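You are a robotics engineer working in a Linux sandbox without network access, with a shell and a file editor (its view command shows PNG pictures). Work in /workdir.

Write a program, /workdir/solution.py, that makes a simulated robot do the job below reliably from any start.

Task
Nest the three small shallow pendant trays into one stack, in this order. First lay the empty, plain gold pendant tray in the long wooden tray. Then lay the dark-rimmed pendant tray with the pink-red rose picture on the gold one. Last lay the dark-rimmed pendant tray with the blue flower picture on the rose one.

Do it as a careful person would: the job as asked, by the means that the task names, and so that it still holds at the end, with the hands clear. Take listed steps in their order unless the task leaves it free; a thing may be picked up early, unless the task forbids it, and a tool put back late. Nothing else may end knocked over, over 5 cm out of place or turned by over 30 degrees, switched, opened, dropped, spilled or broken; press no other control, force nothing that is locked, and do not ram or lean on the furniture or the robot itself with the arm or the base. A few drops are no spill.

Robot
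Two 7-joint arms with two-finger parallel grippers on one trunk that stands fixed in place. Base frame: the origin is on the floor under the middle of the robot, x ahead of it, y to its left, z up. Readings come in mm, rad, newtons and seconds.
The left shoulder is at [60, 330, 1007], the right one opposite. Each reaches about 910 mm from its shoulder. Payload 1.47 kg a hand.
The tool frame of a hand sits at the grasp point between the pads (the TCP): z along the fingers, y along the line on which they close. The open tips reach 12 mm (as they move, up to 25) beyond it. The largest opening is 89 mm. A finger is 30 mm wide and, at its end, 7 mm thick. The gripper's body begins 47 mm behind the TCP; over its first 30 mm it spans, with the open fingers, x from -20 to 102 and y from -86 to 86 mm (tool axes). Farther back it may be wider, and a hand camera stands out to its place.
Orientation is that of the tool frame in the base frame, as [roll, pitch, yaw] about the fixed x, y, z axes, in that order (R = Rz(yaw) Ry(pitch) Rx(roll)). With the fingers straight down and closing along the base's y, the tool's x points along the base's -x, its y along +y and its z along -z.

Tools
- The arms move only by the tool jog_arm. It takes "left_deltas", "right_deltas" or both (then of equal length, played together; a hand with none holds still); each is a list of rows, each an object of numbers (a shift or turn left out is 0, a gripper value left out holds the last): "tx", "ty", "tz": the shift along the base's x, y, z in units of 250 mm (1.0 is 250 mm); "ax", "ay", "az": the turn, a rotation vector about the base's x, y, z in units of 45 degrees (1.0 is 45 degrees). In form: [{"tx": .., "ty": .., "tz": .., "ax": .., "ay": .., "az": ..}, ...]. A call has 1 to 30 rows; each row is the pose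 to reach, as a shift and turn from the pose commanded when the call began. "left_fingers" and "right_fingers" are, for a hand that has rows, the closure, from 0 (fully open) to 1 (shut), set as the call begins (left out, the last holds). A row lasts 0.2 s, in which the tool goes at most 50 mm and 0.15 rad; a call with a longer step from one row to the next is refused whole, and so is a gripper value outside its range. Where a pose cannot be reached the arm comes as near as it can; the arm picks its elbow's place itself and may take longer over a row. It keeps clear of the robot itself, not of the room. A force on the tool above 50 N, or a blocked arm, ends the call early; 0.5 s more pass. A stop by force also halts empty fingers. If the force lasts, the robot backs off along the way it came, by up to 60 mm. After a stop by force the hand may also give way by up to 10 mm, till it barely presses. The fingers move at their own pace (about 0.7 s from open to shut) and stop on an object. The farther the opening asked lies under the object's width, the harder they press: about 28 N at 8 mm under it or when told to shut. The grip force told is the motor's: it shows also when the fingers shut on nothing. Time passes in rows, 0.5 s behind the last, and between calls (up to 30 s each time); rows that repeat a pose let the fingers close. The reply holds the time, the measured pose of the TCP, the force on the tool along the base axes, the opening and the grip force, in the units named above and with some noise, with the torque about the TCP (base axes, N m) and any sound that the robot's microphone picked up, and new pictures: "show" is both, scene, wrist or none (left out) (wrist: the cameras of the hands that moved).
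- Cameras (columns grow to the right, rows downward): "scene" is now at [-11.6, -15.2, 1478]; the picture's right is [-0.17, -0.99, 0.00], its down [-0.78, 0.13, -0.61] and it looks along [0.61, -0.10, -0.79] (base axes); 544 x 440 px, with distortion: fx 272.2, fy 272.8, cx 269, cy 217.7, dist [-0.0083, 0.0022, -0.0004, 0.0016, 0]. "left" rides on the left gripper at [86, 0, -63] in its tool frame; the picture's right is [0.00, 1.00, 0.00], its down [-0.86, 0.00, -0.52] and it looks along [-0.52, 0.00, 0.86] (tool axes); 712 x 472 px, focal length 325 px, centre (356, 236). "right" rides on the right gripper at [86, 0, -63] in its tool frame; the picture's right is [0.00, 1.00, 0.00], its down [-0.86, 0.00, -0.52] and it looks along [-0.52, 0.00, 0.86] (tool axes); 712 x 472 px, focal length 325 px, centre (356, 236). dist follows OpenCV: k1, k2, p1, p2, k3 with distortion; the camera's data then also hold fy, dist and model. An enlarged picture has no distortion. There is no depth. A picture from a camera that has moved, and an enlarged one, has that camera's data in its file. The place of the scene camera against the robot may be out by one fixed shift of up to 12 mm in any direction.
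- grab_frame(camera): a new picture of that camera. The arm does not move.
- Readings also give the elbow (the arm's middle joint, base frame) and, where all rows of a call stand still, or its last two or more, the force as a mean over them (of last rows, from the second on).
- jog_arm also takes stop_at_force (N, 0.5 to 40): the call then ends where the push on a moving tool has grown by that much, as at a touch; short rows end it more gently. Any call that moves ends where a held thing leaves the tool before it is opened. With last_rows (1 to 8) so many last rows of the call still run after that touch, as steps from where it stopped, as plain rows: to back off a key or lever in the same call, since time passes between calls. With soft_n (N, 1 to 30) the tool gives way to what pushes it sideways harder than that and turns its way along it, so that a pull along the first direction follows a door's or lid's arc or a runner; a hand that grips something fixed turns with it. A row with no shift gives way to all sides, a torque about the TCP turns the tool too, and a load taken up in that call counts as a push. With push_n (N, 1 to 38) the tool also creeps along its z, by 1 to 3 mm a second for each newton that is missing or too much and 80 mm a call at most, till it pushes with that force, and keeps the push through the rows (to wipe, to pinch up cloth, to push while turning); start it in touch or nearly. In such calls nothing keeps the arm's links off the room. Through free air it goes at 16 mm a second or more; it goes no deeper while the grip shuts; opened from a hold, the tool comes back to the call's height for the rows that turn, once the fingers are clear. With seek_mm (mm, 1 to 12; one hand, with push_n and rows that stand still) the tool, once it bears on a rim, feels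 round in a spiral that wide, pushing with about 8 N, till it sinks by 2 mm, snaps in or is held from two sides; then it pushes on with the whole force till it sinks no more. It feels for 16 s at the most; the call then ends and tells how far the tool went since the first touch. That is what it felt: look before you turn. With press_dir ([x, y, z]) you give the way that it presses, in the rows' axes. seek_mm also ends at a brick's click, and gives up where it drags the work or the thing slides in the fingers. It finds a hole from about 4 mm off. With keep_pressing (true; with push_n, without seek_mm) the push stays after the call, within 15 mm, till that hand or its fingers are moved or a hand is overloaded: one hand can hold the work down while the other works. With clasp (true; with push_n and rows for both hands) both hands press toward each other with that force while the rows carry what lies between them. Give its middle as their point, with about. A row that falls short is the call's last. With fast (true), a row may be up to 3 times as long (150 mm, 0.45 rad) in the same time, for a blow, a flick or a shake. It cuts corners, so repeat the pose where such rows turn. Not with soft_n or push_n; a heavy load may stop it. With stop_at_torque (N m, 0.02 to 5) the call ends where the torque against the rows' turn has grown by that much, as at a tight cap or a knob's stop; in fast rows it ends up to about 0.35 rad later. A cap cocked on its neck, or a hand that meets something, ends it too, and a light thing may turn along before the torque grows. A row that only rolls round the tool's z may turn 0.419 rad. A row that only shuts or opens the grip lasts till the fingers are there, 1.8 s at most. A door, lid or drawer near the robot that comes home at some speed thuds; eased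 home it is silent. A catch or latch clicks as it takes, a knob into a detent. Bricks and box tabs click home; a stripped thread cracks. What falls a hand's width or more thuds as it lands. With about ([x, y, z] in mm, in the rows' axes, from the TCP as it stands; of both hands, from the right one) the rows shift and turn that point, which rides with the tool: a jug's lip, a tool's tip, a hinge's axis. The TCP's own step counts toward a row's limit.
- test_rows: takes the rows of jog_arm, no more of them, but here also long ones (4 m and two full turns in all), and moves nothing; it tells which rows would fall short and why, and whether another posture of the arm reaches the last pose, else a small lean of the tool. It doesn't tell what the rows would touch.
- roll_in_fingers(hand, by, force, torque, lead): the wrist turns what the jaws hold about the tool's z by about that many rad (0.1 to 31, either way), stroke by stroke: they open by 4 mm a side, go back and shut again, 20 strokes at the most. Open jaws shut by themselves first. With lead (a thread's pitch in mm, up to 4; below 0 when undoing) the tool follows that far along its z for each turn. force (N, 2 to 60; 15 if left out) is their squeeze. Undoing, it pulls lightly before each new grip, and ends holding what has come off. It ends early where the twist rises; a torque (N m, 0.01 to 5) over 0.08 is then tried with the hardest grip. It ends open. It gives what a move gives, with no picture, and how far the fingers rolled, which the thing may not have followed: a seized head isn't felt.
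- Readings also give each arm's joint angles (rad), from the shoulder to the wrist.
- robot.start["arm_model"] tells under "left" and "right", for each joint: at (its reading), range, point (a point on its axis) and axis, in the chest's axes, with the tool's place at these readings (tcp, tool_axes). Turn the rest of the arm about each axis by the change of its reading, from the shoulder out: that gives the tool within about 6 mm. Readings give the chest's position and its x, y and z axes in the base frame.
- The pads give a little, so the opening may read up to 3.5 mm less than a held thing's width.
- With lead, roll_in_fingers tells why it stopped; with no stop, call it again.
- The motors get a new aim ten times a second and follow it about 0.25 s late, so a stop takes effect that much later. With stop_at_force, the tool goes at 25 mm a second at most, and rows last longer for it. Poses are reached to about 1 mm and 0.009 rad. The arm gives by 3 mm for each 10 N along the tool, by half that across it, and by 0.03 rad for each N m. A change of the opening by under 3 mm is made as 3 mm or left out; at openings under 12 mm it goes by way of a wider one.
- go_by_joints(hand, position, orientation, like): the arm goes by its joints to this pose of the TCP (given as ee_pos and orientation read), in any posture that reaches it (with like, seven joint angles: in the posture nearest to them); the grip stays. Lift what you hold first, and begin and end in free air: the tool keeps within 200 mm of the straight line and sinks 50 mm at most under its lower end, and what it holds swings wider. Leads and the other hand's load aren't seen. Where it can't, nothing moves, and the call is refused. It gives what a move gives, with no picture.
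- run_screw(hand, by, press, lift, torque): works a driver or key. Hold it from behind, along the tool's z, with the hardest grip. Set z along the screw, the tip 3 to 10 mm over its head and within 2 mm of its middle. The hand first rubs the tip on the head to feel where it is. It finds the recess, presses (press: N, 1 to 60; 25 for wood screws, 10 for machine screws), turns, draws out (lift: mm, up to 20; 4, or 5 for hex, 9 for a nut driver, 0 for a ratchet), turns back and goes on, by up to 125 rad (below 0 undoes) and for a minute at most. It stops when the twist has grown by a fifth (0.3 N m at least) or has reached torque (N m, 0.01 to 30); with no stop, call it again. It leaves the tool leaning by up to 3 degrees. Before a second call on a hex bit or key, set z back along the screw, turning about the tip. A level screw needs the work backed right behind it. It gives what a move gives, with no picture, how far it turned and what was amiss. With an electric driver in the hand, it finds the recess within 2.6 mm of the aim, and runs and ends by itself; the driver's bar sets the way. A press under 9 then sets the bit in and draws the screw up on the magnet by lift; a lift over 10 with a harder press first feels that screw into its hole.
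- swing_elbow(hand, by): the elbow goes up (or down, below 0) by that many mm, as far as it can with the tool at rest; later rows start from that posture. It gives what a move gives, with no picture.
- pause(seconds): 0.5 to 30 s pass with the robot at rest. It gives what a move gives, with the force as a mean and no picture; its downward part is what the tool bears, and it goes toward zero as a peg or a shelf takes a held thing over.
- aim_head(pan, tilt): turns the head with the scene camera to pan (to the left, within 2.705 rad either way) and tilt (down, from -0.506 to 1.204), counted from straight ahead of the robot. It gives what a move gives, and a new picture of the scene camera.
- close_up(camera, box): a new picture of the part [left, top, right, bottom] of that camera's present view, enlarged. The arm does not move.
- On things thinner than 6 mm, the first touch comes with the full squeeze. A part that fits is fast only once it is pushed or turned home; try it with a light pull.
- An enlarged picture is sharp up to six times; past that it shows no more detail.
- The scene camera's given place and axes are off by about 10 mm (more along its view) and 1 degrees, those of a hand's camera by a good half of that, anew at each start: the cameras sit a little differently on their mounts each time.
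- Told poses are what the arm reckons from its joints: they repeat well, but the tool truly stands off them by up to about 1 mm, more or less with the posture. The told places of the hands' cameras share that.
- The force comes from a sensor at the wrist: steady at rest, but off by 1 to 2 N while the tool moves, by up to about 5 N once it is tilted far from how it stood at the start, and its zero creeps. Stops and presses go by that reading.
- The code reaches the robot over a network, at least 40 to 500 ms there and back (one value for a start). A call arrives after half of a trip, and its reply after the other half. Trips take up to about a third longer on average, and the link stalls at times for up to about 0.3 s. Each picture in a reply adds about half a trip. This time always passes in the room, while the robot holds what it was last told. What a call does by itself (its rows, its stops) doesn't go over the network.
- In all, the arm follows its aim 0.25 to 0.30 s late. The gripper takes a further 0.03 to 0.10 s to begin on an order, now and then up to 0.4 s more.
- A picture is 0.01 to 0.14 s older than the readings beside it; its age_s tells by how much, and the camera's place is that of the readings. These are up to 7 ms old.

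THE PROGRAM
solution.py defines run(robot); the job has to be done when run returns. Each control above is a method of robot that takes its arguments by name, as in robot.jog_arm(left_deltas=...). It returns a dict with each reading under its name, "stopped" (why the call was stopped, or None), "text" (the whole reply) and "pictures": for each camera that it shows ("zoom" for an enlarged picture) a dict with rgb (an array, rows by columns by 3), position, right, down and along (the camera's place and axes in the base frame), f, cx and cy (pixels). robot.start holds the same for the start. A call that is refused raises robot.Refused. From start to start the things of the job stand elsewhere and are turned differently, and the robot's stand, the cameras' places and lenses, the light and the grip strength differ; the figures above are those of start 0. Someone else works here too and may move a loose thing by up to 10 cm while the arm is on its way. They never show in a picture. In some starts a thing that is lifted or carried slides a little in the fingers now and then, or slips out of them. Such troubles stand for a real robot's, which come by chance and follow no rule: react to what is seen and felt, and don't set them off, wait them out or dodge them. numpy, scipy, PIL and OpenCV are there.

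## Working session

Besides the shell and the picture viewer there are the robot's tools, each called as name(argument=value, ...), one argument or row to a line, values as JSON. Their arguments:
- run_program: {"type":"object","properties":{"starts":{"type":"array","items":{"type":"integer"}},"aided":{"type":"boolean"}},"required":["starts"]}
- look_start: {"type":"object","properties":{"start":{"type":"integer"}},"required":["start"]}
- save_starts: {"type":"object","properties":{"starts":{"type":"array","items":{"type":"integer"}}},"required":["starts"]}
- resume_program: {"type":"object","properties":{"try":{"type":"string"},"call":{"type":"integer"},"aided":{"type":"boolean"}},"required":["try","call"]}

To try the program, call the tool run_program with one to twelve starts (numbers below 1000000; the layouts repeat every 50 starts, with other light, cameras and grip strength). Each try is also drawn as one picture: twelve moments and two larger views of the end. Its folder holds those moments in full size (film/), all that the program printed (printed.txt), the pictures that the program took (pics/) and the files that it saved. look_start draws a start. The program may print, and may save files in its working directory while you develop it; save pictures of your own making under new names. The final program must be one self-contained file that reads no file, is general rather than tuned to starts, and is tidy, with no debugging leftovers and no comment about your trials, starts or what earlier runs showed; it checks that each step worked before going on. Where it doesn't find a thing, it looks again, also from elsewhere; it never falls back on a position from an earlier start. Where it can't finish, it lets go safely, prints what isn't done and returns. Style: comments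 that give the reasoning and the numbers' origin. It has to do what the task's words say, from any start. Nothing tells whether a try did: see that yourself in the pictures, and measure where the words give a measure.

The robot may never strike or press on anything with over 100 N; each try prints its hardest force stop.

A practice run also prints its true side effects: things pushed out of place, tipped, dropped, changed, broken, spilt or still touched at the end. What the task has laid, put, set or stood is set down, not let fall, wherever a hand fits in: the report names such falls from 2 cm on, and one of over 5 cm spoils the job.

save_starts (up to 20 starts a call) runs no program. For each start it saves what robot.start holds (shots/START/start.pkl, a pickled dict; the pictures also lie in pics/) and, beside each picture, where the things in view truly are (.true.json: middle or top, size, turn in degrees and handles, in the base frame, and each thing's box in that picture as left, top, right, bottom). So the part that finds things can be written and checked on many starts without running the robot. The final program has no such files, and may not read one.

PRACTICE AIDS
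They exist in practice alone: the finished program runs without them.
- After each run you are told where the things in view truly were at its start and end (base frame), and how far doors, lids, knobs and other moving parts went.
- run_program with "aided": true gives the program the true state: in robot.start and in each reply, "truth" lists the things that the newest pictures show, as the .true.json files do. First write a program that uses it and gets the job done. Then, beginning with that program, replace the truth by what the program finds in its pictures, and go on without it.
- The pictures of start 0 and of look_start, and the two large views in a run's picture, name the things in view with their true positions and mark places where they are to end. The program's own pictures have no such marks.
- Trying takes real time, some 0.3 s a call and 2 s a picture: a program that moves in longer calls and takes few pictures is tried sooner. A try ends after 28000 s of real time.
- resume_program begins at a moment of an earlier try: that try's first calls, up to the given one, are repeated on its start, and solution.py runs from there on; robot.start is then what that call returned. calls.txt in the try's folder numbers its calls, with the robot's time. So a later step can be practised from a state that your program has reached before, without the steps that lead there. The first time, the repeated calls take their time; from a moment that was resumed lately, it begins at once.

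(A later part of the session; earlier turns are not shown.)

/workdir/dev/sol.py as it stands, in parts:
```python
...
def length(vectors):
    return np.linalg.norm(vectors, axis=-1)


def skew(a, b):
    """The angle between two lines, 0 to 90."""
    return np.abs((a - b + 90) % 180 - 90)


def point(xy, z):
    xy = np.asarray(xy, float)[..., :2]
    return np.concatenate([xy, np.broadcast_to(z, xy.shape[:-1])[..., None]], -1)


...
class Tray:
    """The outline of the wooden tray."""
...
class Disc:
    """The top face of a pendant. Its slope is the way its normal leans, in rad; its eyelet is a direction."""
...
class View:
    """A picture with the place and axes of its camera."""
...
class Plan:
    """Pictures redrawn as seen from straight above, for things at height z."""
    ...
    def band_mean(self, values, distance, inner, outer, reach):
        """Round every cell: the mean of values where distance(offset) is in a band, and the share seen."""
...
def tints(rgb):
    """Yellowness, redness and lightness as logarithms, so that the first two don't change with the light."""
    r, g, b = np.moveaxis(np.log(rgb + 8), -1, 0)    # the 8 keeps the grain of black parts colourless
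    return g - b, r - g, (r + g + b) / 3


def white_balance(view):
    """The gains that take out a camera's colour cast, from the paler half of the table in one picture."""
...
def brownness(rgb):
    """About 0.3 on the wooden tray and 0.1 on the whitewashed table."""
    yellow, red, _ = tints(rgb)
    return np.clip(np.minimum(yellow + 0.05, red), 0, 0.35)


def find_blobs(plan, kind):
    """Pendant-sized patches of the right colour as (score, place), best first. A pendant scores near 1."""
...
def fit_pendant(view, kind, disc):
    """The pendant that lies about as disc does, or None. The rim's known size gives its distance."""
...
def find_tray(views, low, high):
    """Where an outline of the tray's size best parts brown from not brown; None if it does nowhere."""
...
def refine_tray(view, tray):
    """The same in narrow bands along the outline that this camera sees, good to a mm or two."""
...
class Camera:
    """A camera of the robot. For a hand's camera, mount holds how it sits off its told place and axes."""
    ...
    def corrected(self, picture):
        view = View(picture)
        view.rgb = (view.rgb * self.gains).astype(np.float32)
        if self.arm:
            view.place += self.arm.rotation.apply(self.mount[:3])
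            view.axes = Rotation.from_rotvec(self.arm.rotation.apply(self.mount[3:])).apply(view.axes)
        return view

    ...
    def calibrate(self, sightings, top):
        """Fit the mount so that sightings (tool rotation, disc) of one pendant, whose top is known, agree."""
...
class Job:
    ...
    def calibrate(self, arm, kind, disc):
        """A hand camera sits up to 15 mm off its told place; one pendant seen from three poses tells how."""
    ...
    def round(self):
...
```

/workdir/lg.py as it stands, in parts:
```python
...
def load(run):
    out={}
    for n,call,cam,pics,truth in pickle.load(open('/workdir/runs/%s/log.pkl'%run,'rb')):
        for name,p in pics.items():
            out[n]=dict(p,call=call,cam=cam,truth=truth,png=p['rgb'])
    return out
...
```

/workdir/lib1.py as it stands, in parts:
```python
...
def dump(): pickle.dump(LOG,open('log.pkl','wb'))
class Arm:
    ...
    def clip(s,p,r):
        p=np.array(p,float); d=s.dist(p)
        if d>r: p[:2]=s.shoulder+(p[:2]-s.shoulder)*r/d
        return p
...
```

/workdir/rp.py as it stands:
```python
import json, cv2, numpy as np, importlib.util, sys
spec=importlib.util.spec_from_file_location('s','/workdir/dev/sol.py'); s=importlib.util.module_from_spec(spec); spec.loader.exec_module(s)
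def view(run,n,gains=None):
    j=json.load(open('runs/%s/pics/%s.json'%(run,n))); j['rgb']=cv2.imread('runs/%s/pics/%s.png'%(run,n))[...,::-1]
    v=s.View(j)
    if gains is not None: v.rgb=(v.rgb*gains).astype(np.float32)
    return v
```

View /tmp/s.png

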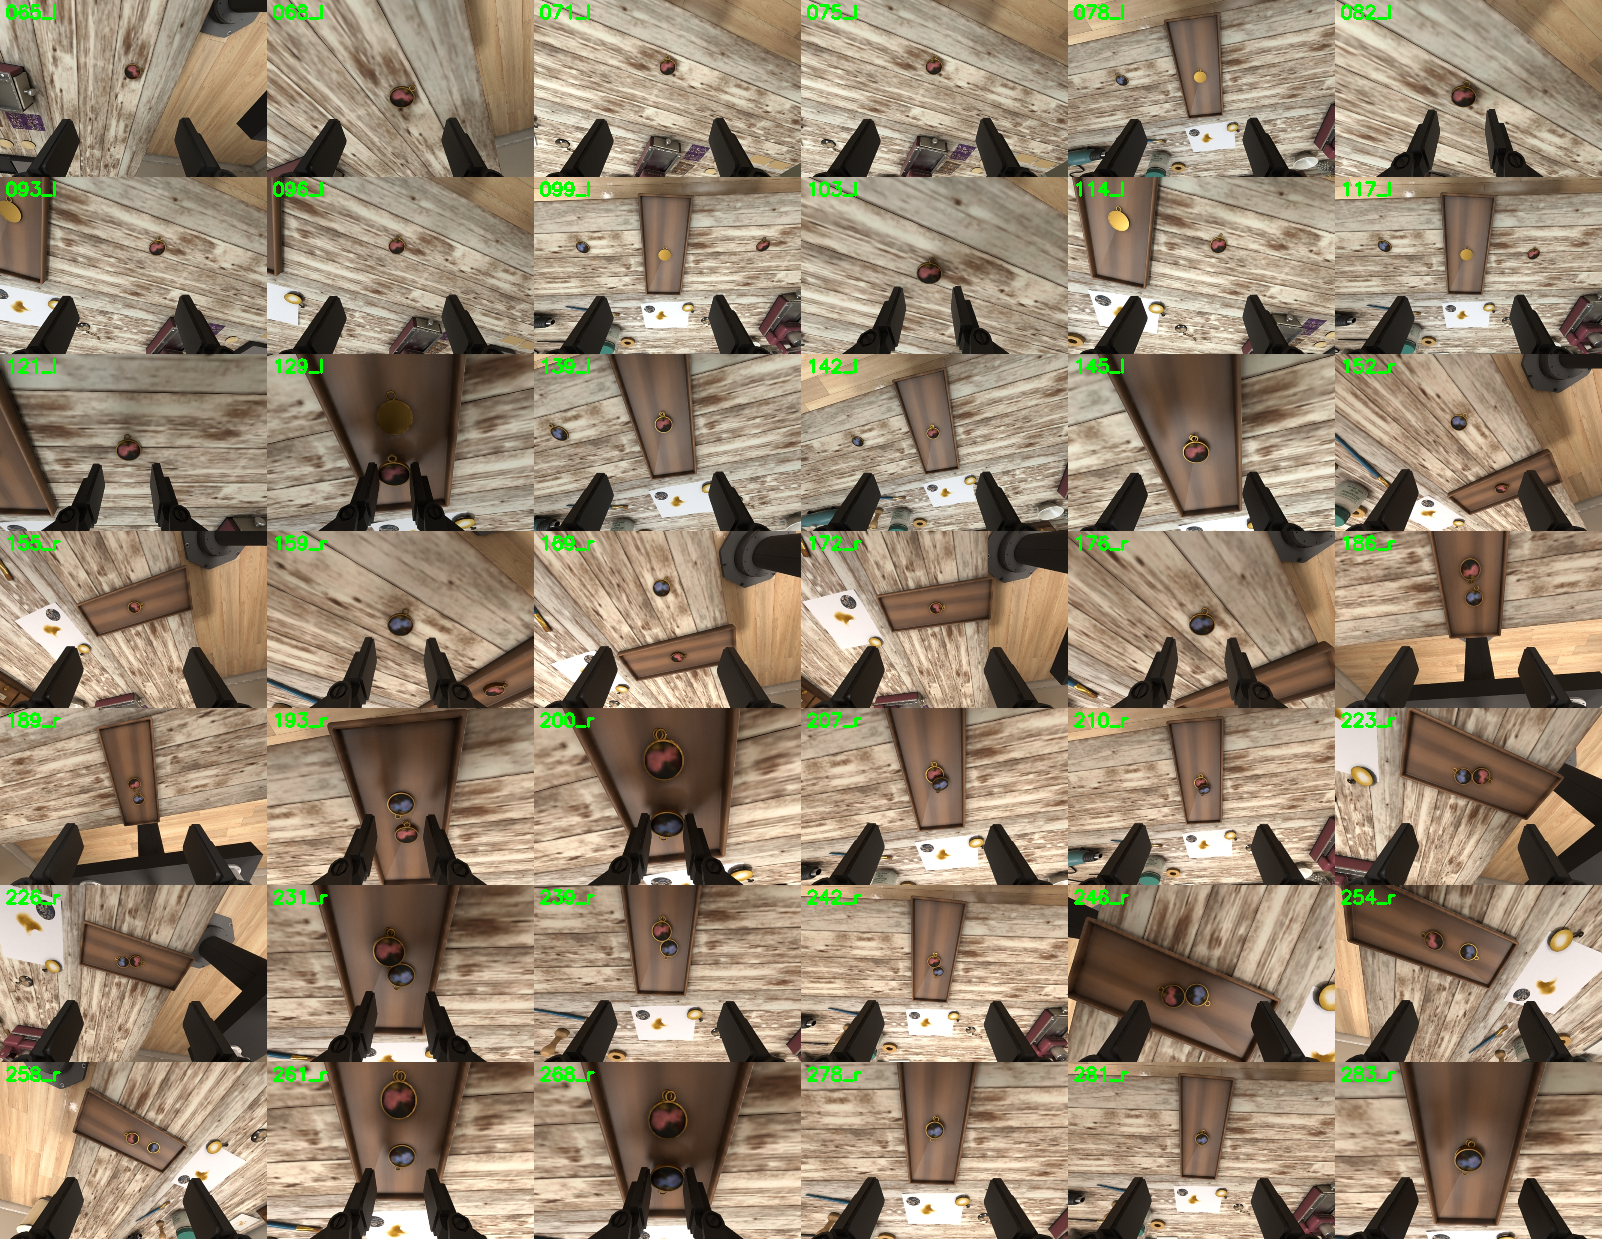

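run_program(
  starts=[7012,7063,7114,7165,7216,7267,7318,7369,7421,7472,7523,7574],
)

```text
start 7012: the program ran to its end; ended at 285 s after 198 calls; force stops 0; side effects: none; picture: runs/041_start7012/film.png
truly, at the start (base frame, mm): empty pendant tray middle [528.0, -93.0, 761.0], turned -124.0 degrees; work tray top [638.0, 153.0, 764.0], turned -86.0 degrees; rose pendant middle [558.0, 414.0, 761.0], turned 47.0 degrees; bluebell pendant middle [522.0, -433.0, 761.0], turned -143.0 degrees; wooden work tray middle [638.0, 153.0, 767.0], turned -86.0 degrees
truly, at the end (base frame, mm): empty pendant tray middle [639.0, 156.0, 765.0], turned 3.0 degrees; work tray top [638.0, 153.0, 764.0], turned -86.0 degrees; rose pendant middle [640.0, 157.0, 768.0], turned -1.0 degrees; bluebell pendant middle [640.0, 157.0, 771.0], turned -14.0 degrees; kraft price tag middle [752.0, 660.0, 760.0], turned -90.0 degrees; kraft price tag middle [755.0, 745.0, 760.0], turned -90.0 degrees; heat tool switch middle [830.0, -605.0, 814.0], slid to 0.0 (shut 0.0, open 10.0)
truly, parts that move: heat tool switch slides from 0 (shut) to 10 (open) mm: 0 at the start, 0 to 0 on the way, 0 at the end; punch lever turns from -18 (shut) to 8 (open) degrees: -18 at the start, -18 to -18 on the way, -18 at the end; punch drawer slides from 0 (shut) to 135 (open) mm: 0 at the start, 0 to 0 on the way, 0 at the end; punch ram slides from -18 (shut) to 8 (open) mm: -17.6 at the start, -17.6 to -17.6 on the way, -17.6 at the end
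Looking again: the gold pendant is not in the fingers
Looking again: the gold pendant is not in the fingers
Looking again: the blue flower pendant is not in the fingers
The three pendant trays are nested in the wooden tray.

start 7063: the program ran to its end; ended at 425 s after 251 calls; force stops 0; side effects: none; picture: runs/041_start7063/film.png
truly, at the start (base frame, mm): empty pendant tray middle [624.0, -234.0, 761.0], turned 9.0 degrees; work tray top [671.0, -98.0, 764.0], turned -12.0 degrees; rose pendant middle [820.0, 143.0, 761.0], turned -129.0 degrees; bluebell pendant middle [643.0, -458.0, 761.0], turned 164.0 degrees; wooden work tray middle [671.0, -98.0, 767.0], turned -12.0 degrees
truly, at the end (base frame, mm): empty pendant tray middle [613.0, -78.0, 765.0], turned 54.0 degrees; work tray top [672.0, -92.0, 764.0], turned -13.0 degrees; rose pendant middle [619.0, -81.0, 768.0], turned -108.0 degrees; bluebell pendant middle [620.0, -82.0, 771.0], turned -120.0 degrees
truly, parts that move: punch lever turns from -18 (shut) to 8 (open) degrees: -18 at the start, -18 to -18 on the way, -18 at the end; punch drawer slides from 0 (shut) to 135 (open) mm: 0 at the start, 0 to 0 on the way, 0 at the end; punch ram slides from -18 (shut) to 8 (open) mm: -17.6 at the start, -17.6 to -17.6 on the way, -17.6 at the end
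Looking again: the rose pendant is not in the fingers
Looking again: the rose pendant is not in the fingers
Looking again: the rose pendant is not in the fingers
Looking again: the rose pendant is not in the fingers
The three pendant trays are nested in the wooden tray.

start 7114: the program ran to its end; ended at 838 s after 598 calls; force stops 0; side effects: none; picture: runs/041_start7114/film.png
truly, at the start (base frame, mm): empty pendant tray middle [606.0, -24.0, 761.0], turned 140.0 degrees; work tray top [739.0, 61.0, 764.0], turned -87.0 degrees; rose pendant middle [644.0, 180.0, 761.0], turned 5.0 degrees; bluebell pendant middle [603.0, -195.0, 761.0], turned 19.0 degrees; wooden work tray middle [739.0, 61.0, 767.0], turned -87.0 degrees; punch drawer middle [932.0, 435.0, 770.0], slid to 0.0 (shut 0.0, open 135.0)
truly, at the end (base frame, mm): empty pendant tray middle [728.0, 117.0, 765.0], turned -176.0 degrees; work tray top [739.0, 60.0, 764.0], turned -87.0 degrees; rose pendant middle [729.0, 126.0, 768.0], turned 8.0 degrees; bluebell pendant middle [729.0, 126.0, 771.0], turned 10.0 degrees
truly, parts that move: punch drawer slides from 0 (shut) to 135 (open) mm: 0 at the start, 0 to 0 on the way, 0 at the end; punch lever turns from -18 (shut) to 8 (open) degrees: -18 at the start, -18 to -18 on the way, -18 at the end; punch ram slides from -18 (shut) to 8 (open) mm: -17.6 at the start, -17.6 to -17.6 on the way, -17.6 at the end
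Looking again: the gold pendant is not in the fingers
Looking again: the fingers did not come down beside the pendant
Looking again: the hand camera does not find the wooden tray
Looking again: the hand camera does not find the wooden tray
Looking again: the hand camera does not find the wooden tray
Looking again: the hand camera does not find the wooden tray
Looking again: the hand camera does not find the wooden tray
Looking again: the hand camera does not find the wooden tray
Looking again: the fingers did not come down beside the pendant
Looking again: the hand camera does not find the wooden tray
Looking again: the hand camera does not find the wooden tray
Looking again: the hand camera does not find the wooden tray
Looking again: the hand camera does not find the wooden tray
Looking again: the hand camera does not find the wooden tray
Looking again: the hand camera does not find the wooden tray
Looking again: the hand camera does not find the wooden tray
Looking again: the hand camera does not find the wooden tray
Looking again: the hand camera does not find the wooden tray
Looking again: the hand camera does not find the wooden tray
Looking again: the hand camera does not find the wooden tray
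Looking again: the hand camera does not find the wooden tray
Looking again: the hand camera does not find the wooden tray
Looking again: the hand camera does not find the wooden tray
Looking again: the hand camera does not find the wooden tray
Looking again: the hand camera does not find the wooden tray
Looking again: the hand camera does not find the wooden tray
Looking again: the hand camera does not find the wooden tray
Looking again: the hand camera does not find the wooden tray
Looking again: the hand camera does not find the wooden tray
Looking again: the hand camera does not find the wooden tray
Looking again: the rose pendant is not in the fingers
Looking again: the rose pendant does not lie as it was laid
The three pendant trays are nested in the wooden tray.

start 7165: the program ran to its end; ended at 403 s after 224 calls; force stops 0; side effects: none; picture: runs/041_start7165/film.png
truly, at the start (base frame, mm): empty pendant tray middle [797.0, -180.0, 761.0], turned 104.0 degrees; work tray top [705.0, -25.0, 764.0], turned -25.0 degrees; rose pendant middle [799.0, 308.0, 761.0], turned -55.0 degrees; bluebell pendant middle [825.0, -287.0, 761.0], turned 23.0 degrees; wooden work tray middle [705.0, -25.0, 767.0], turned -25.0 degrees
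truly, at the end (base frame, mm): empty pendant tray middle [675.0, -13.0, 765.0], turned -141.0 degrees; work tray top [704.0, -26.0, 764.0], turned -25.0 degrees; rose pendant middle [669.0, -8.0, 768.0], turned 47.0 degrees; bluebell pendant middle [669.0, -7.0, 771.0], turned 42.0 degrees
truly, parts that move: heat tool switch slides from 0 (shut) to 10 (open) mm: 0 at the start, 0 to 0 on the way, 0 at the end; punch lever turns from -18 (shut) to 8 (open) degrees: -18 at the start, -18 to -18 on the way, -18 at the end; punch drawer slides from 0 (shut) to 135 (open) mm: 0 at the start, 0 to 0 on the way, 0 at the end; punch ram slides from -18 (shut) to 8 (open) mm: -17.6 at the start, -17.6 to -17.6 on the way, -17.6 at the end
Looking again: the gold pendant is not in the fingers
Looking again: the gold pendant is not in the fingers
The three pendant trays are nested in the wooden tray.

start 7216: the program ran to its end; ended at 271 s after 174 calls; force stops 0; side effects: none; picture: runs/041_start7216/film.png
truly, at the start (base frame, mm): empty pendant tray middle [703.0, -303.0, 761.0], turned 104.0 degrees; work tray top [685.0, -21.0, 764.0], turned 131.0 degrees; rose pendant middle [672.0, 391.0, 761.0], turned -14.0 degrees; bluebell pendant middle [789.0, -187.0, 761.0], turned 133.0 degrees; wooden work tray middle [685.0, -21.0, 767.0], turned 131.0 degrees; flat glue brush middle [908.0, -285.0, 764.0], turned 73.0 degrees; navy backing disc middle [912.0, -91.0, 761.0], turned -90.0 degrees; ochre-inked charm middle [911.0, 46.0, 764.0], turned -52.0 degrees; ink-stained scrap paper middle [953.0, -35.0, 760.0], its own corners [[880.0, 48.0, 760.0], [879.0, -118.0, 763.0], [1025.0, -119.0, 760.0], [1026.0, 47.0, 763.0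]], 100% lying open; felt-faced presser middle [980.0, -335.0, 792.0], turned -90.0 degrees; lid middle [1025.0, -255.0, 830.0], turned -90.0 degrees
truly, at the end (base frame, mm): empty pendant tray middle [672.0, -9.0, 765.0], turned -156.0 degrees; work tray top [685.0, -21.0, 764.0], turned 131.0 degrees; rose pendant middle [670.0, -2.0, 768.0], turned 18.0 degrees; bluebell pendant middle [672.0, -10.0, 771.0], turned -178.0 degrees
truly, parts that move: heat tool switch slides from 0 (shut) to 10 (open) mm: 0 at the start, 0 to 0 on the way, 0 at the end; punch drawer slides from 0 (shut) to 135 (open) mm: 0 at the start, 0 to 0 on the way, 0 at the end; punch lever turns from -18 (shut) to 8 (open) degrees: -18 at the start, -18 to -18 on the way, -18 at the end; punch ram slides from -18 (shut) to 8 (open) mm: -17.6 at the start, -17.6 to -17.6 on the way, -17.6 at the end
Looking again: the fingers did not come down beside the pendant
The three pendant trays are nested in the wooden tray.

start 7267: the program ran to its end; ended at 222 s after 134 calls; force stops 0; side effects: none; picture: runs/041_start7267/film.png
truly, at the start (base frame, mm): empty pendant tray middle [656.0, -163.0, 761.0], turned 148.0 degrees; work tray top [633.0, 43.0, 764.0], turned -74.0 degrees; rose pendant middle [492.0, 425.0, 761.0], turned 55.0 degrees; bluebell pendant middle [619.0, -344.0, 761.0], turned -124.0 degrees; flat glue brush middle [808.0, -285.0, 764.0], turned 73.0 degrees; wooden work tray middle [633.0, 43.0, 767.0], turned -74.0 degrees; felt-faced presser middle [880.0, -335.0, 792.0], turned -90.0 degrees; lid middle [925.0, -255.0, 830.0], turned -90.0 degrees; navy backing disc middle [812.0, -91.0, 761.0], turned -90.0 degrees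; heat tool switch middle [830.0, -555.0, 814.0], slid to 0.0 (shut 0.0, open 10.0); decoupage glue jar middle [925.0, -255.0, 796.0], turned -90.0 degrees; craft heat tool middle [830.0, -531.0, 786.0], turned -90.0 degrees; ink-stained scrap paper middle [853.0, -35.0, 760.0], its own corners [[780.0, 48.0, 760.0], [779.0, -118.0, 763.0], [925.0, -119.0, 760.0], [926.0, 47.0, 763.0]], 100% lying open; ochre-inked charm middle [811.0, 47.0, 764.0], turned -52.0 degrees
truly, at the end (base frame, mm): empty pendant tray middle [635.0, 38.0, 765.0], turned 176.0 degrees; work tray top [633.0, 43.0, 764.0], turned -74.0 degrees; rose pendant middle [635.0, 46.0, 768.0], turned 16.0 degrees; bluebell pendant middle [639.0, 39.0, 771.0], turned -145.0 degrees; kraft price tag middle [752.0, 710.0, 760.0], turned -90.0 degrees; kraft price tag middle [755.0, 795.0, 760.0], turned -90.0 degrees; heat tool switch middle [830.0, -555.0, 814.0], slid to 0.0 (shut 0.0, open 10.0); plywood round middle [810.0, 590.0, 761.0], turned -50.0 degrees
truly, parts that move: heat tool switch slides from 0 (shut) to 10 (open) mm: 0 at the start, 0 to 0 on the way, 0 at the end; punch drawer slides from 0 (shut) to 135 (open) mm: 0 at the start, 0 to 0 on the way, 0 at the end; punch lever turns from -18 (shut) to 8 (open) degrees: -18 at the start, -18 to -18 on the way, -18 at the end; punch ram slides from -18 (shut) to 8 (open) mm: -17.6 at the start, -17.6 to -17.6 on the way, -17.6 at the end
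The three pendant trays are nested in the wooden tray.

start 7318: the program ran to its end; ended at 203 s after 149 calls; force stops 0; side effects: none; picture: runs/041_start7318/film.png
truly, at the start (base frame, mm): empty pendant tray middle [632.0, -333.0, 761.0], turned -171.0 degrees; work tray top [605.0, -28.0, 764.0], turned 19.0 degrees; rose pendant middle [710.0, 282.0, 761.0], turned -87.0 degrees; bluebell pendant middle [708.0, -298.0, 761.0], turned 16.0 degrees; wooden work tray middle [605.0, -28.0, 767.0], turned 19.0 degrees; flat glue brush middle [808.0, -285.0, 764.0], turned 73.0 degrees; ochre-inked charm middle [811.0, 47.0, 764.0], turned -52.0 degrees; navy backing disc middle [812.0, -91.0, 761.0], turned -90.0 degrees
truly, at the end (base frame, mm): empty pendant tray middle [611.0, -26.0, 765.0], turned -84.0 degrees; work tray top [605.0, -28.0, 764.0], turned 19.0 degrees; rose pendant middle [611.0, -27.0, 768.0], turned -91.0 degrees; bluebell pendant middle [603.0, -27.0, 771.0], turned 84.0 degrees; kraft price tag middle [752.0, 710.0, 760.0], turned -90.0 degrees; kraft price tag middle [755.0, 795.0, 760.0], turned -90.0 degrees; heat tool switch middle [830.0, -555.0, 814.0], slid to 0.0 (shut 0.0, open 10.0); plywood round middle [810.0, 590.0, 761.0], turned -50.0 degrees
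truly, parts that move: heat tool switch slides from 0 (shut) to 10 (open) mm: 0 at the start, 0 to 0 on the way, 0 at the end; punch lever turns from -18 (shut) to 8 (open) degrees: -18 at the start, -18 to -18 on the way, -18 at the end; punch ram slides from -18 (shut) to 8 (open) mm: -17.6 at the start, -17.6 to -17.6 on the way, -17.6 at the end; punch drawer slides from 0 (shut) to 135 (open) mm: 0 at the start, 0 to 0 on the way, 0 at the end
Looking again: the gold pendant is not in the fingers
The three pendant trays are nested in the wooden tray.

start 7369: the program ran to its end; ended at 176 s after 133 calls; force stops 0; side effects: none; picture: runs/041_start7369/film.png
truly, at the start (base frame, mm): empty pendant tray middle [701.0, -248.0, 761.0], turned -76.0 degrees; work tray top [651.0, 120.0, 764.0], turned 71.0 degrees; rose pendant middle [730.0, 423.0, 761.0], turned 132.0 degrees; bluebell pendant middle [601.0, -153.0, 761.0], turned 123.0 degrees; wooden work tray middle [651.0, 120.0, 767.0], turned 71.0 degrees
truly, at the end (base frame, mm): empty pendant tray middle [634.0, 70.0, 765.0], turned -38.0 degrees; work tray top [651.0, 120.0, 764.0], turned 71.0 degrees; rose pendant middle [630.0, 64.0, 768.0], turned 147.0 degrees; bluebell pendant middle [632.0, 62.0, 771.0], turned 165.0 degrees; kraft price tag middle [802.0, 760.0, 760.0], turned -90.0 degrees
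truly, parts that move: heat tool switch slides from 0 (shut) to 10 (open) mm: 0 at the start, 0 to 0 on the way, 0 at the end; punch drawer slides from 0 (shut) to 135 (open) mm: 0 at the start, 0 to 0 on the way, 0 at the end; punch lever turns from -18 (shut) to 8 (open) degrees: -18 at the start, -18 to -18 on the way, -18 at the end; punch ram slides from -18 (shut) to 8 (open) mm: -17.6 at the start, -17.6 to -17.6 on the way, -17.6 at the end
The three pendant trays are nested in the wooden tray.

start 7421: the program ran to its end; ended at 177 s after 144 calls; force stops 0; side effects: none; picture: runs/041_start7421/film.png
truly, at the start (base frame, mm): empty pendant tray middle [708.0, -245.0, 761.0], turned 102.0 degrees; work tray top [640.0, 46.0, 764.0], turned -31.0 degrees; rose pendant middle [551.0, 382.0, 761.0], turned -101.0 degrees; bluebell pendant middle [648.0, -113.0, 761.0], turned -65.0 degrees; wooden work tray middle [640.0, 46.0, 767.0], turned -31.0 degrees; ochre-inked charm middle [861.0, 97.0, 764.0], turned -52.0 degrees
truly, at the end (base frame, mm): empty pendant tray middle [641.0, 45.0, 765.0], turned -143.0 degrees; work tray top [640.0, 46.0, 764.0], turned -31.0 degrees; rose pendant middle [642.0, 46.0, 768.0], turned -124.0 degrees; bluebell pendant middle [636.0, 51.0, 771.0], turned 33.0 degrees; kraft price tag middle [802.0, 760.0, 760.0], turned -90.0 degrees
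truly, parts that move: heat tool switch slides from 0 (shut) to 10 (open) mm: 0 at the start, 0 to 0 on the way, 0 at the end; punch drawer slides from 0 (shut) to 135 (open) mm: 0 at the start, 0 to 0 on the way, 0 at the end; punch lever turns from -18 (shut) to 8 (open) degrees: -18 at the start, -18 to -18 on the way, -18 at the end; punch ram slides from -18 (shut) to 8 (open) mm: -17.6 at the start, -17.6 to -17.6 on the way, -17.6 at the end
The three pendant trays are nested in the wooden tray.

start 7472: the program ran to its end; ended at 275 s after 171 calls; force stops 0; side effects: none; picture: runs/041_start7472/film.png
truly, at the start (base frame, mm): empty pendant tray middle [540.0, -190.0, 761.0], turned 14.0 degrees; work tray top [649.0, 235.0, 764.0], turned -170.0 degrees; rose pendant middle [597.0, 422.0, 761.0], turned 105.0 degrees; bluebell pendant middle [726.0, -387.0, 761.0], turned -67.0 degrees; wooden work tray middle [649.0, 235.0, 767.0], turned -170.0 degrees
truly, at the end (base frame, mm): empty pendant tray middle [644.0, 238.0, 765.0], turned 54.0 degrees; work tray top [649.0, 235.0, 764.0], turned -170.0 degrees; rose pendant middle [643.0, 236.0, 768.0], turned 87.0 degrees; bluebell pendant middle [652.0, 236.0, 771.0], turned -86.0 degrees; kraft price tag middle [802.0, 710.0, 760.0], turned -90.0 degrees
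truly, parts that move: punch lever turns from -18 (shut) to 8 (open) degrees: -18 at the start, -18 to -18 on the way, -18 at the end; punch drawer slides from 0 (shut) to 135 (open) mm: 0 at the start, 0 to 0 on the way, 0 at the end; punch ram slides from -18 (shut) to 8 (open) mm: -17.6 at the start, -17.6 to -17.6 on the way, -17.6 at the end; heat tool switch slides from 0 (shut) to 10 (open) mm: 0 at the start, 0 to 0 on the way, 0 at the end
The three pendant trays are nested in the wooden tray.

start 7523: the program ran to its end; ended at 301 s after 172 calls; force stops 0; side effects: none; picture: runs/041_start7523/film.png
truly, at the start (base frame, mm): empty pendant tray middle [618.0, -385.0, 761.0], turned -87.0 degrees; work tray top [721.0, 168.0, 764.0], turned -106.0 degrees; rose pendant middle [558.0, 404.0, 761.0], turned 24.0 degrees; bluebell pendant middle [636.0, -116.0, 761.0], turned 87.0 degrees; wooden work tray middle [721.0, 168.0, 767.0], turned -106.0 degrees; flat glue brush middle [858.0, -285.0, 764.0], turned 73.0 degrees; navy backing disc middle [862.0, -91.0, 761.0], turned -90.0 degrees; felt-faced presser middle [930.0, -335.0, 792.0], turned -90.0 degrees
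truly, at the end (base frame, mm): empty pendant tray middle [723.0, 172.0, 765.0], turned -11.0 degrees; work tray top [721.0, 168.0, 764.0], turned -106.0 degrees; rose pendant middle [725.0, 173.0, 768.0], turned -23.0 degrees; bluebell pendant middle [721.0, 165.0, 771.0], turned 150.0 degrees; kraft price tag middle [802.0, 710.0, 760.0], turned -90.0 degrees
truly, parts that move: heat tool switch slides from 0 (shut) to 10 (open) mm: 0 at the start, 0 to 0 on the way, 0 at the end; punch lever turns from -18 (shut) to 8 (open) degrees: -18 at the start, -18 to -18 on the way, -18 at the end; punch ram slides from -18 (shut) to 8 (open) mm: -17.6 at the start, -17.6 to -17.6 on the way, -17.6 at the end; punch drawer slides from 0 (shut) to 135 (open) mm: 0 at the start, 0 to 0 on the way, 0 at the end
The three pendant trays are nested in the wooden tray.

start 7574: the program ran to its end; ended at 200 s after 128 calls; force stops 0; side effects: none; picture: runs/041_start7574/film.png
truly, at the start (base frame, mm): empty pendant tray middle [493.0, -372.0, 761.0], turned 97.0 degrees; work tray top [646.0, 44.0, 764.0], turned -59.0 degrees; rose pendant middle [490.0, 253.0, 761.0], turned -27.0 degrees; bluebell pendant middle [559.0, -347.0, 761.0], turned -74.0 degrees; wooden work tray middle [646.0, 44.0, 767.0], turned -59.0 degrees; ochre-inked charm middle [811.0, 47.0, 764.0], turned -52.0 degrees
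truly, at the end (base frame, mm): empty pendant tray middle [646.0, 40.0, 765.0], turned -166.0 degrees; work tray top [646.0, 44.0, 764.0], turned -59.0 degrees; rose pendant middle [645.0, 47.0, 768.0], turned 7.0 degrees; bluebell pendant middle [644.0, 47.0, 771.0], turned 20.0 degrees; kraft price tag middle [752.0, 710.0, 760.0], turned -90.0 degrees; kraft price tag middle [755.0, 795.0, 760.0], turned -90.0 degrees; heat tool switch middle [830.0, -555.0, 814.0], slid to 0.0 (shut 0.0, open 10.0); plywood round middle [810.0, 590.0, 761.0], turned -50.0 degrees
truly, parts that move: heat tool switch slides from 0 (shut) to 10 (open) mm: 0 at the start, 0 to 0 on the way, 0 at the end; punch drawer slides from 0 (shut) to 135 (open) mm: 0 at the start, 0 to 0 on the way, 0 at the end; punch lever turns from -18 (shut) to 8 (open) degrees: -18 at the start, -18 to -18 on the way, -18 at the end; punch ram slides from -18 (shut) to 8 (open) mm: -17.6 at the start, -17.6 to -17.6 on the way, -17.6 at the end
The three pendant trays are nested in the wooden tray.
```

```bash
cd /workdir && python - <<'EOF'
import cv2, numpy as np, glob, os, json
fs=sorted(f for f in glob.glob('runs/041_start7114/pics/*.png') if 'zoom' not in f and 'scene' not in f)
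print(len(fs))
fs=fs[2:38]
ims=[]
for f in fs:
    im=cv2.resize(cv2.imread(f),(267,177)); cv2.putText(im,os.path.basename(f)[:5],(5,18),0,0.6,(0,255,0),2); ims.append(im)
while len(ims)%6: ims.append(ims[0]*0)
cv2.imwrite('/tmp/s.png',np.vstack([np.hstack(ims[i:i+6]) for i in range(0,len(ims),6)]))
EOF
```

```text
181
```

View /tmp/s.png

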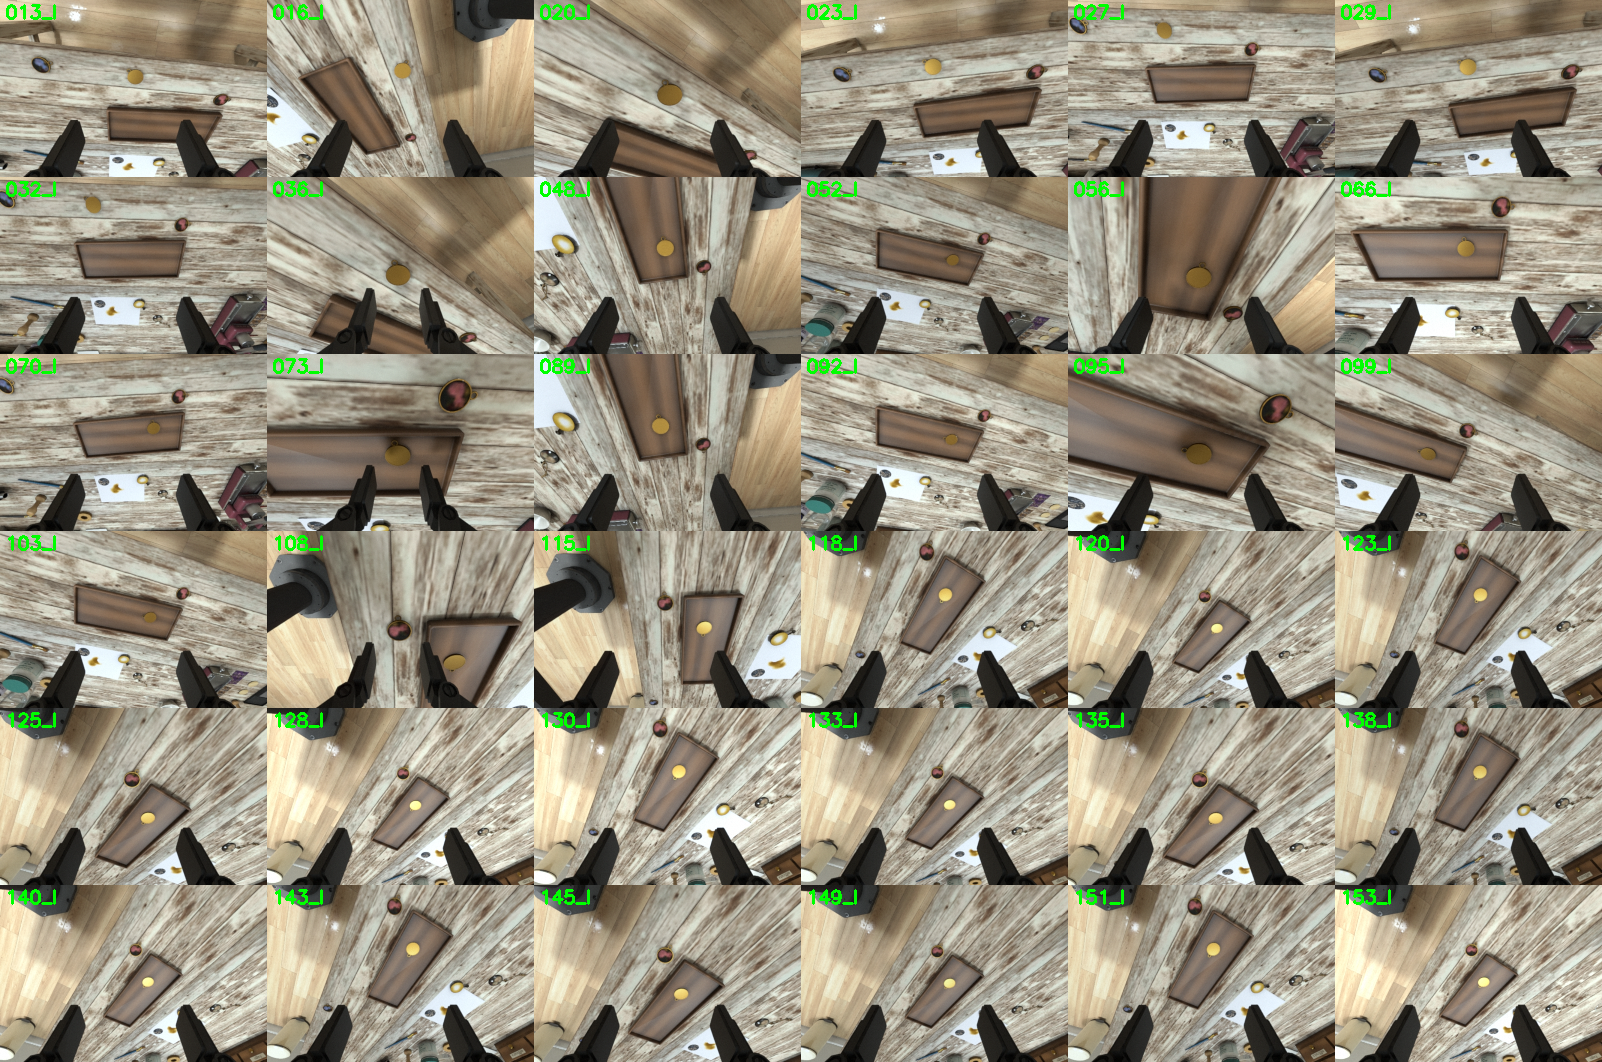

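```bash
cd /workdir && cat >> rp.py <<'EOF'
from scipy.spatial.transform import Rotation as R
T=np.array([[0,1,0],[-0.86,0,-0.52],[-0.52,0,0.86]]); T/=np.linalg.norm(T,axis=1)[:,None]
class A: pass
def cam(run,side):
    c=s.Camera.__new__(s.Camera); c.run=run; c.arm=A(); c.mount=np.zeros(6); c.calibrated=False; c.gains=s.white_balance(view(run,'000_'+side)); return c
def v(c,n):
    j=json.load(open('runs/%s/pics/%s.json'%(c.run,n))); j['rgb']=cv2.imread('runs/%s/pics/%s.png'%(c.run,n))[...,::-1]
    c.arm.rotation=R.from_matrix(np.array([j['right'],j['down'],j['along']]).T@T); return c.corrected(j)
def find(c,full,z,kind,near,top):
    a=v(c,full); xy=s.find_blobs(s.Plan([a],near-100,near+100,top,1.5),kind)[0][1]
    return s.fit_pendant(v(c,z),kind,s.Disc(s.point(xy,top)))
EOF
ls runs/041_start7114/pics | grep png | sed -n '9,60p' | tr '\n' ' '; python - <<'EOF'
from rp import *
run='041_start7114'; c=cam(run,'left'); print(c.gains); S=[]
import glob,os
names=sorted(os.path.basename(f)[:-4] for f in glob.glob('runs/%s/pics/*.png'%run))
for f in ('013_left','016_left','020_left','023_left'):
    z=names[names.index(f)+1]
    d=find(c,f,z,s.GOLD,np.array([604.,-27]),764); S.append((c.arm.rotation,d))
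c.calibrate(S,763); print(c.calibrated,c.mount.round(3))
near=np.array([739.,61]); ims=[]
for n in (27,32,52,70,92,103,118,120,123,125,128,130,133):
    a=v(c,'%03d_left'%n); t=s.find_tray([a],near-280,near+280)
    r=t and s.refine_tray(a,t)
    print(n,t and (t.middle,t.yaw),r and (r.middle,r.yaw))
    if n in (32,103,118,120):
        p=s.Plan([a],near-280,near+280,767,2.0); ims.append(np.vstack([np.clip(p.rgb,0,255),np.repeat(s.brownness(p.rgb)[...,None]*700,3,2)])[:,::-1])
cv2.imwrite('/tmp/s.png',np.hstack(ims)[...,::-1])
EOF
```

```text
009_zoom.png 010_zoom.png 013_left.png 014_zoom.png 016_left.png 017_zoom.png 020_left.png 021_zoom.png 023_left.png 024_zoom.png 027_left.png 029_left.png 030_zoom.png 032_left.png 036_left.png 037_zoom.png 048_left.png 049_zoom.png 052_left.png 056_left.png 057_zoom.png 066_left.png 067_zoom.png 070_left.png 073_left.png 074_zoom.png 089_left.png 090_zoom.png 092_left.png 095_left.png 096_zoom.png 099_left.png 100_zoom.png 103_left.png 108_left.png 109_zoom.png 115_left.png 116_zoom.png 118_left.png 120_left.png 123_left.png 125_left.png 126_zoom.png 128_left.png 130_left.png 133_left.png 135_left.png 136_zoom.png 138_left.png 140_left.png 143_left.png 145_left.png [1.04014833 1.         0.9710288 ]
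True [ 8.069e+00  1.984e+00 -4.041e+00 -6.000e-03  0.000e+00 -2.000e-03]
27 (array([743.,  61.]), 95) (array([740.,  61.]), np.float64(92.5))
32 (array([743.,  61.]), 95) (array([740.,  61.]), np.float64(92.5))
52 (array([743.,  61.]), 95) (array([740.,  61.]), np.float64(92.5))
70 (array([743.,  61.]), 95) (array([740.,  61.]), np.float64(92.5))
92 (array([743.,  61.]), 95) (array([740.,  61.]), np.float64(92.5))
103 (array([743.,  61.]), 95) (array([740.,  61.]), np.float64(92.5))
118 (array([663., 145.]), 0) (array([653., 140.]), np.float64(1.25))
120 (array([743.,  53.]), 95) (array([739.,  60.]), np.float64(92.5))
123 (array([663., 145.]), 0) (array([654., 139.]), np.float64(1.5))
125 (array([743.,  49.]), 95) (array([740.,  60.]), np.float64(92.75))
128 (array([743.,  53.]), 95) (array([739.,  60.]), np.float64(92.75))
130 (array([663., 145.]), 0) (array([653., 139.]), np.float64(1.5))
133 (array([743.,  53.]), 95) (array([739.,  60.]), np.float64(92.75))[ WARN:0@9.090] global loadsave.cpp:1063 imwrite_ Unsupported depth image for selected encoder is fallbacked to CV_8U.
```

View /tmp/s.png

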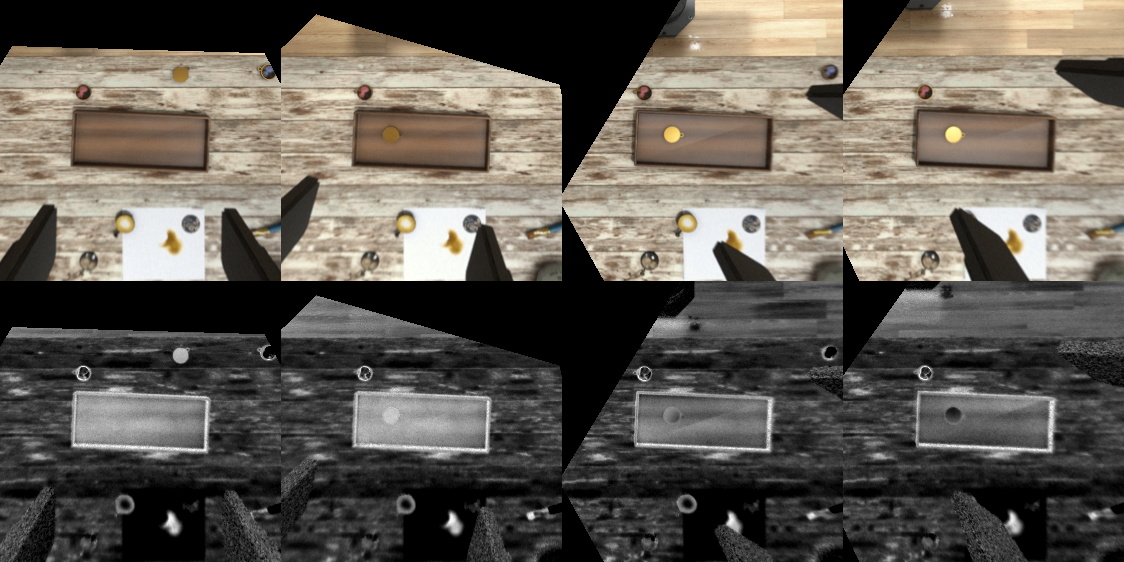

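```bash
cd /workdir && cat trayset.py | head -30; python - <<'EOF'
import pickle
for f in ('trayset.pkl','trayhand.pkl'):
    d=pickle.load(open(f,'rb')); print(f,type(d),len(d)); e=d[0] if isinstance(d,list) else next(iter(d.values())); print([type(x) if not hasattr(x,'shape') else x.shape for x in (e if not isinstance(e,dict) else e.values())])
EOF
ls runs | cut -c1-3 | sort | uniq -c | tr '\n' ' '; nproc
```

```text
import re, glob, pickle, numpy as np, lg
from scipy.spatial.transform import Rotation
s=lg.s
AX=np.array([[0,1,0],[-0.856,0,-0.517],[-0.517,0,0.856]])
def build(runs):
    out=[]
    for run in runs:
        L=lg.load(run); mounts={'l':np.zeros(6),'r':np.zeros(6)}; last=None; side=None; prev=None
        for l in open('runs/%s/debug.txt'%run):
            if l.startswith('      #'): last=int(l.split()[0][1:]); side=l.split()[1]
            m=re.search(r'calibrate .*-> \S+ \[([^\]]*)\] \[([^\]]*)\]',l)
            if m: mounts[side]=np.r_[[float(v) for v in m[1].split()],np.radians([float(v) for v in m[2].split()])]
            if l.startswith('   measure_tray') and 'TRUE' in l and last+1 in L:
                t=re.search(r'tray \[([^\]]*)\] (\S+?);?\s',l.split('TRUE')[1]+' ')
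                p=lg.pic(L,last+1); v=s.View(p); R=Rotation.from_matrix(v.axes.T@AX); mt=mounts[side]
                v.place+=R.apply(mt[:3]); v.axes=Rotation.from_rotvec(R.apply(mt[3:])).apply(v.axes)
                out.append((run,last+1,dict(p,position=v.place,right=v.axes[0],down=v.axes[1],along=v.axes[2],png=None,truth=None),[float(x) for x in t[1].split(',')][:2],float(t[2])))
    return out
def evaluate(data,find,refine,show=6):
    errs=[]
    for run,n,p,xy,yaw in data:
        v=s.View(p); T=s.Tray(xy,yaw); near=np.array(xy)+[7,-5]
        c=find([v],near-280,near+280)
        if c is None: errs.append((99,99,99,99,99,run,n)); continue
        r=refine(v,c); e=(r.middle-T.middle)@T.axes.T; e0=(c.middle-T.middle)@T.axes.T
        errs.append((e[0],e[1],(r.yaw-yaw+90)%180-90,e0[0],e0[1],run,n))
    E=np.array([e[:5] for e in errs]); print(len(E),'rms',np.sqrt((E**2).mean(0)).round(1),'max',np.abs(E).max(0).round(1))
    for e in sorted(errs,key=lambda e:-np.hypot(e[0],e[1]))[:show]: print(np.round(e[:5],1),e[5:])
if __name__=='__main__':
    import sys
trayset.pkl <class 'list'> 66
[<class 'str'>, <class 'int'>, <class 'dict'>, <class 'list'>, <class 'float'>]
trayhand.pkl <class 'list'> 282
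[<class 'str'>, <class 'int'>, <class 'dict'>, (2,), <class 'float'>]
      1 002       1 003       1 004       1 005       4 006       2 007       6 008       1 009       2 010       4 011       1 012       1 013       4 014       4 015       1 016       1 017       1 018       6 019       1 020       8 021      12 022       4 023       8 024      12 025      12 029      12 030      12 031       8 032       6 033       2 034       8 035      10 036      12 037       6 038       1 039      12 040      12 041 2
```

```bash
cd /workdir && cat > plans.py <<'EOF'
from rp import *
import pickle, glob, os, lg
out=[]
rng=np.random.default_rng(0)
def add(tag,views,low,high,xy,yaw):
    p=s.Plan(views,low,high,767,4.0); out.append((tag,p.rgb.astype(np.float16),p.seen,np.array(low),np.array(xy,float),yaw))
for run,n,p,xy,yaw in pickle.load(open('trayhand.pkl','rb'))[::2]:
    near=np.array(xy)+rng.uniform(-20,20,2); add('h %s %s'%(run,n),[s.View(p)],near-280,near+280,xy,yaw)
for d in sorted(glob.glob('runs/03[78]_*')+glob.glob('runs/04[01]_*')):
    run=os.path.basename(d); names=sorted(os.path.basename(f)[:-4] for f in glob.glob(d+'/pics/*.png'))
    i=[k for k,n in enumerate(names) if 'scene' in n][1]
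    g=s.white_balance(view(run,'000_scene')); tiles=[view(run,n,g) for n in names[i+1:i+4]]
    low,high=np.array([400.,-700]),np.array([980.,700]); t=s.find_tray(tiles,low,high)
    add('s %s'%run,tiles,low,high,t.middle,t.yaw)
    G={k:s.white_balance(view(run,'000_'+k)) for k in ('left','right')}
    hv=[n for n in names[3:] if n[4:] in G and json.load(open(d+'/pics/'+n+'.json'))['position'][2]>1030]
    if '7114' in run: hv=hv[:10]+hv[10::6]
    else: hv=hv[::max(1,len(hv)//5)]
    for n in hv:
        near=t.middle+rng.uniform(-20,20,2); add('h %s %s'%(run,n),[view(run,n,G[n[4:]])],near-280,near+280,t.middle,t.yaw)
pickle.dump(out,open('plans.pkl','wb')); print(len(out))
EOF
python plans.py; cat > evalplans.py <<'EOF'
from rp import *
import pickle
D=pickle.load(open('plans.pkl','rb'))
def plan(e):
    p=s.Plan.__new__(s.Plan); p.rgb=e[1].astype(np.float32); p.seen=e[2]; p.step=4.0
    p.xy=e[3]+4.0*np.stack(np.meshgrid(*map(np.arange,p.seen.shape),indexing='ij'),-1); return p
def margins(e,feat,bands):
    p=plan(e); f=feat(p); good=bad=-1
    for yaw in range(0,180,5):
        (a,share),(b,_)=(p.band_mean(f,s.Tray((0,0),yaw).outside,*band,170) for band in bands)
        sc=(a-b)*np.minimum(share/0.8,1); d=s.length(p.xy-e[4]); k=s.skew(yaw,e[5])
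        if k<9: good=max(good,sc[d<45].max())
        bad=max(bad,sc.max() if k>20 else sc[d>90].max())
    return good,bad
def ev(name,feat,bands,show=3):
    M=np.array([margins(e,feat,bands) for e in D])
    for k in 'hs':
        i=np.array([j for j,e in enumerate(D) if e[0][0]==k]); m=M[i]; r=m[:,1]/m[:,0]
        print(name,k,'good min/1%%/med %.3f %.3f %.3f'%tuple(np.percentile(m[:,0],[0,2,50])),'bad max %.3f'%m[:,1].max(),'ratio med %.2f'%np.median(r),[(D[i[j]][0][6:],round(float(r[j]),2)) for j in np.argsort(-r)[:show]],flush=True)
def old(p):
    light=s.tints(p.rgb)[2]; return s.brownness(p.rgb)*(1+np.clip(np.median(light)-light,0,0.5))
def seenmed(p):
    light=s.tints(p.rgb)[2]; return s.brownness(p.rgb)*(1+np.clip(np.median(light[p.seen])-light,0,0.5))
def add(k,cap=0.5):
    def f(p):
        light=s.tints(p.rgb)[2]; return s.brownness(p.rgb)+k*np.clip(np.median(light[p.seen])-light,0,cap)
    return f
EOF
(time python - <<'EOF'
from evalplans import *
B=((-24,0),(0,20))
ev('old',old,B); ev('seenmed',seenmed,B)
EOF
) > /tmp/a.txt 2>&1 &
python - <<'EOF'
from evalplans import *
B=((-24,0),(0,20))
ev('add.4',add(0.4),B); ev('add.4 narrow',add(0.4),((-12,0),(0,16)))
EOF
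wait; cat /tmp/a.txt
```

```text
Traceback (most recent call last):
  File "<stdin>", line 1, in <module>
  File "/workdir/evalplans.py", line 3, in <module>
    D=pickle.load(open('plans.pkl','rb'))
                  ~~~~^^^^^^^^^^^^^^^^^^
FileNotFoundError: [Errno 2] No such file or directory: 'plans.pkl'

real	0m0.660s
user	0m0.534s
sys	0m0.075sTraceback (most recent call last):
  File "/workdir/plans.py", line 8, in <module>
    near=np.array(xy)+rng.uniform(-20,20,2); add('h %s %s'%(run,n),[s.View(p)],near-280,near+280,xy,yaw)
                                                                    ~~~~~~^^^
  File "/workdir/dev/sol.py", line 163, in __init__
    self.rgb = np.asarray(picture["rgb"], np.float32)
                          ~~~~~~~^^^^^^^
KeyError: 'rgb'
Traceback (most recent call last):
  File "<stdin>", line 1, in <module>
  File "/workdir/evalplans.py", line 3, in <module>
    D=pickle.load(open('plans.pkl','rb'))
                  ~~~~^^^^^^^^^^^^^^^^^^
FileNotFoundError: [Errno 2] No such file or directory: 'plans.pkl'
```

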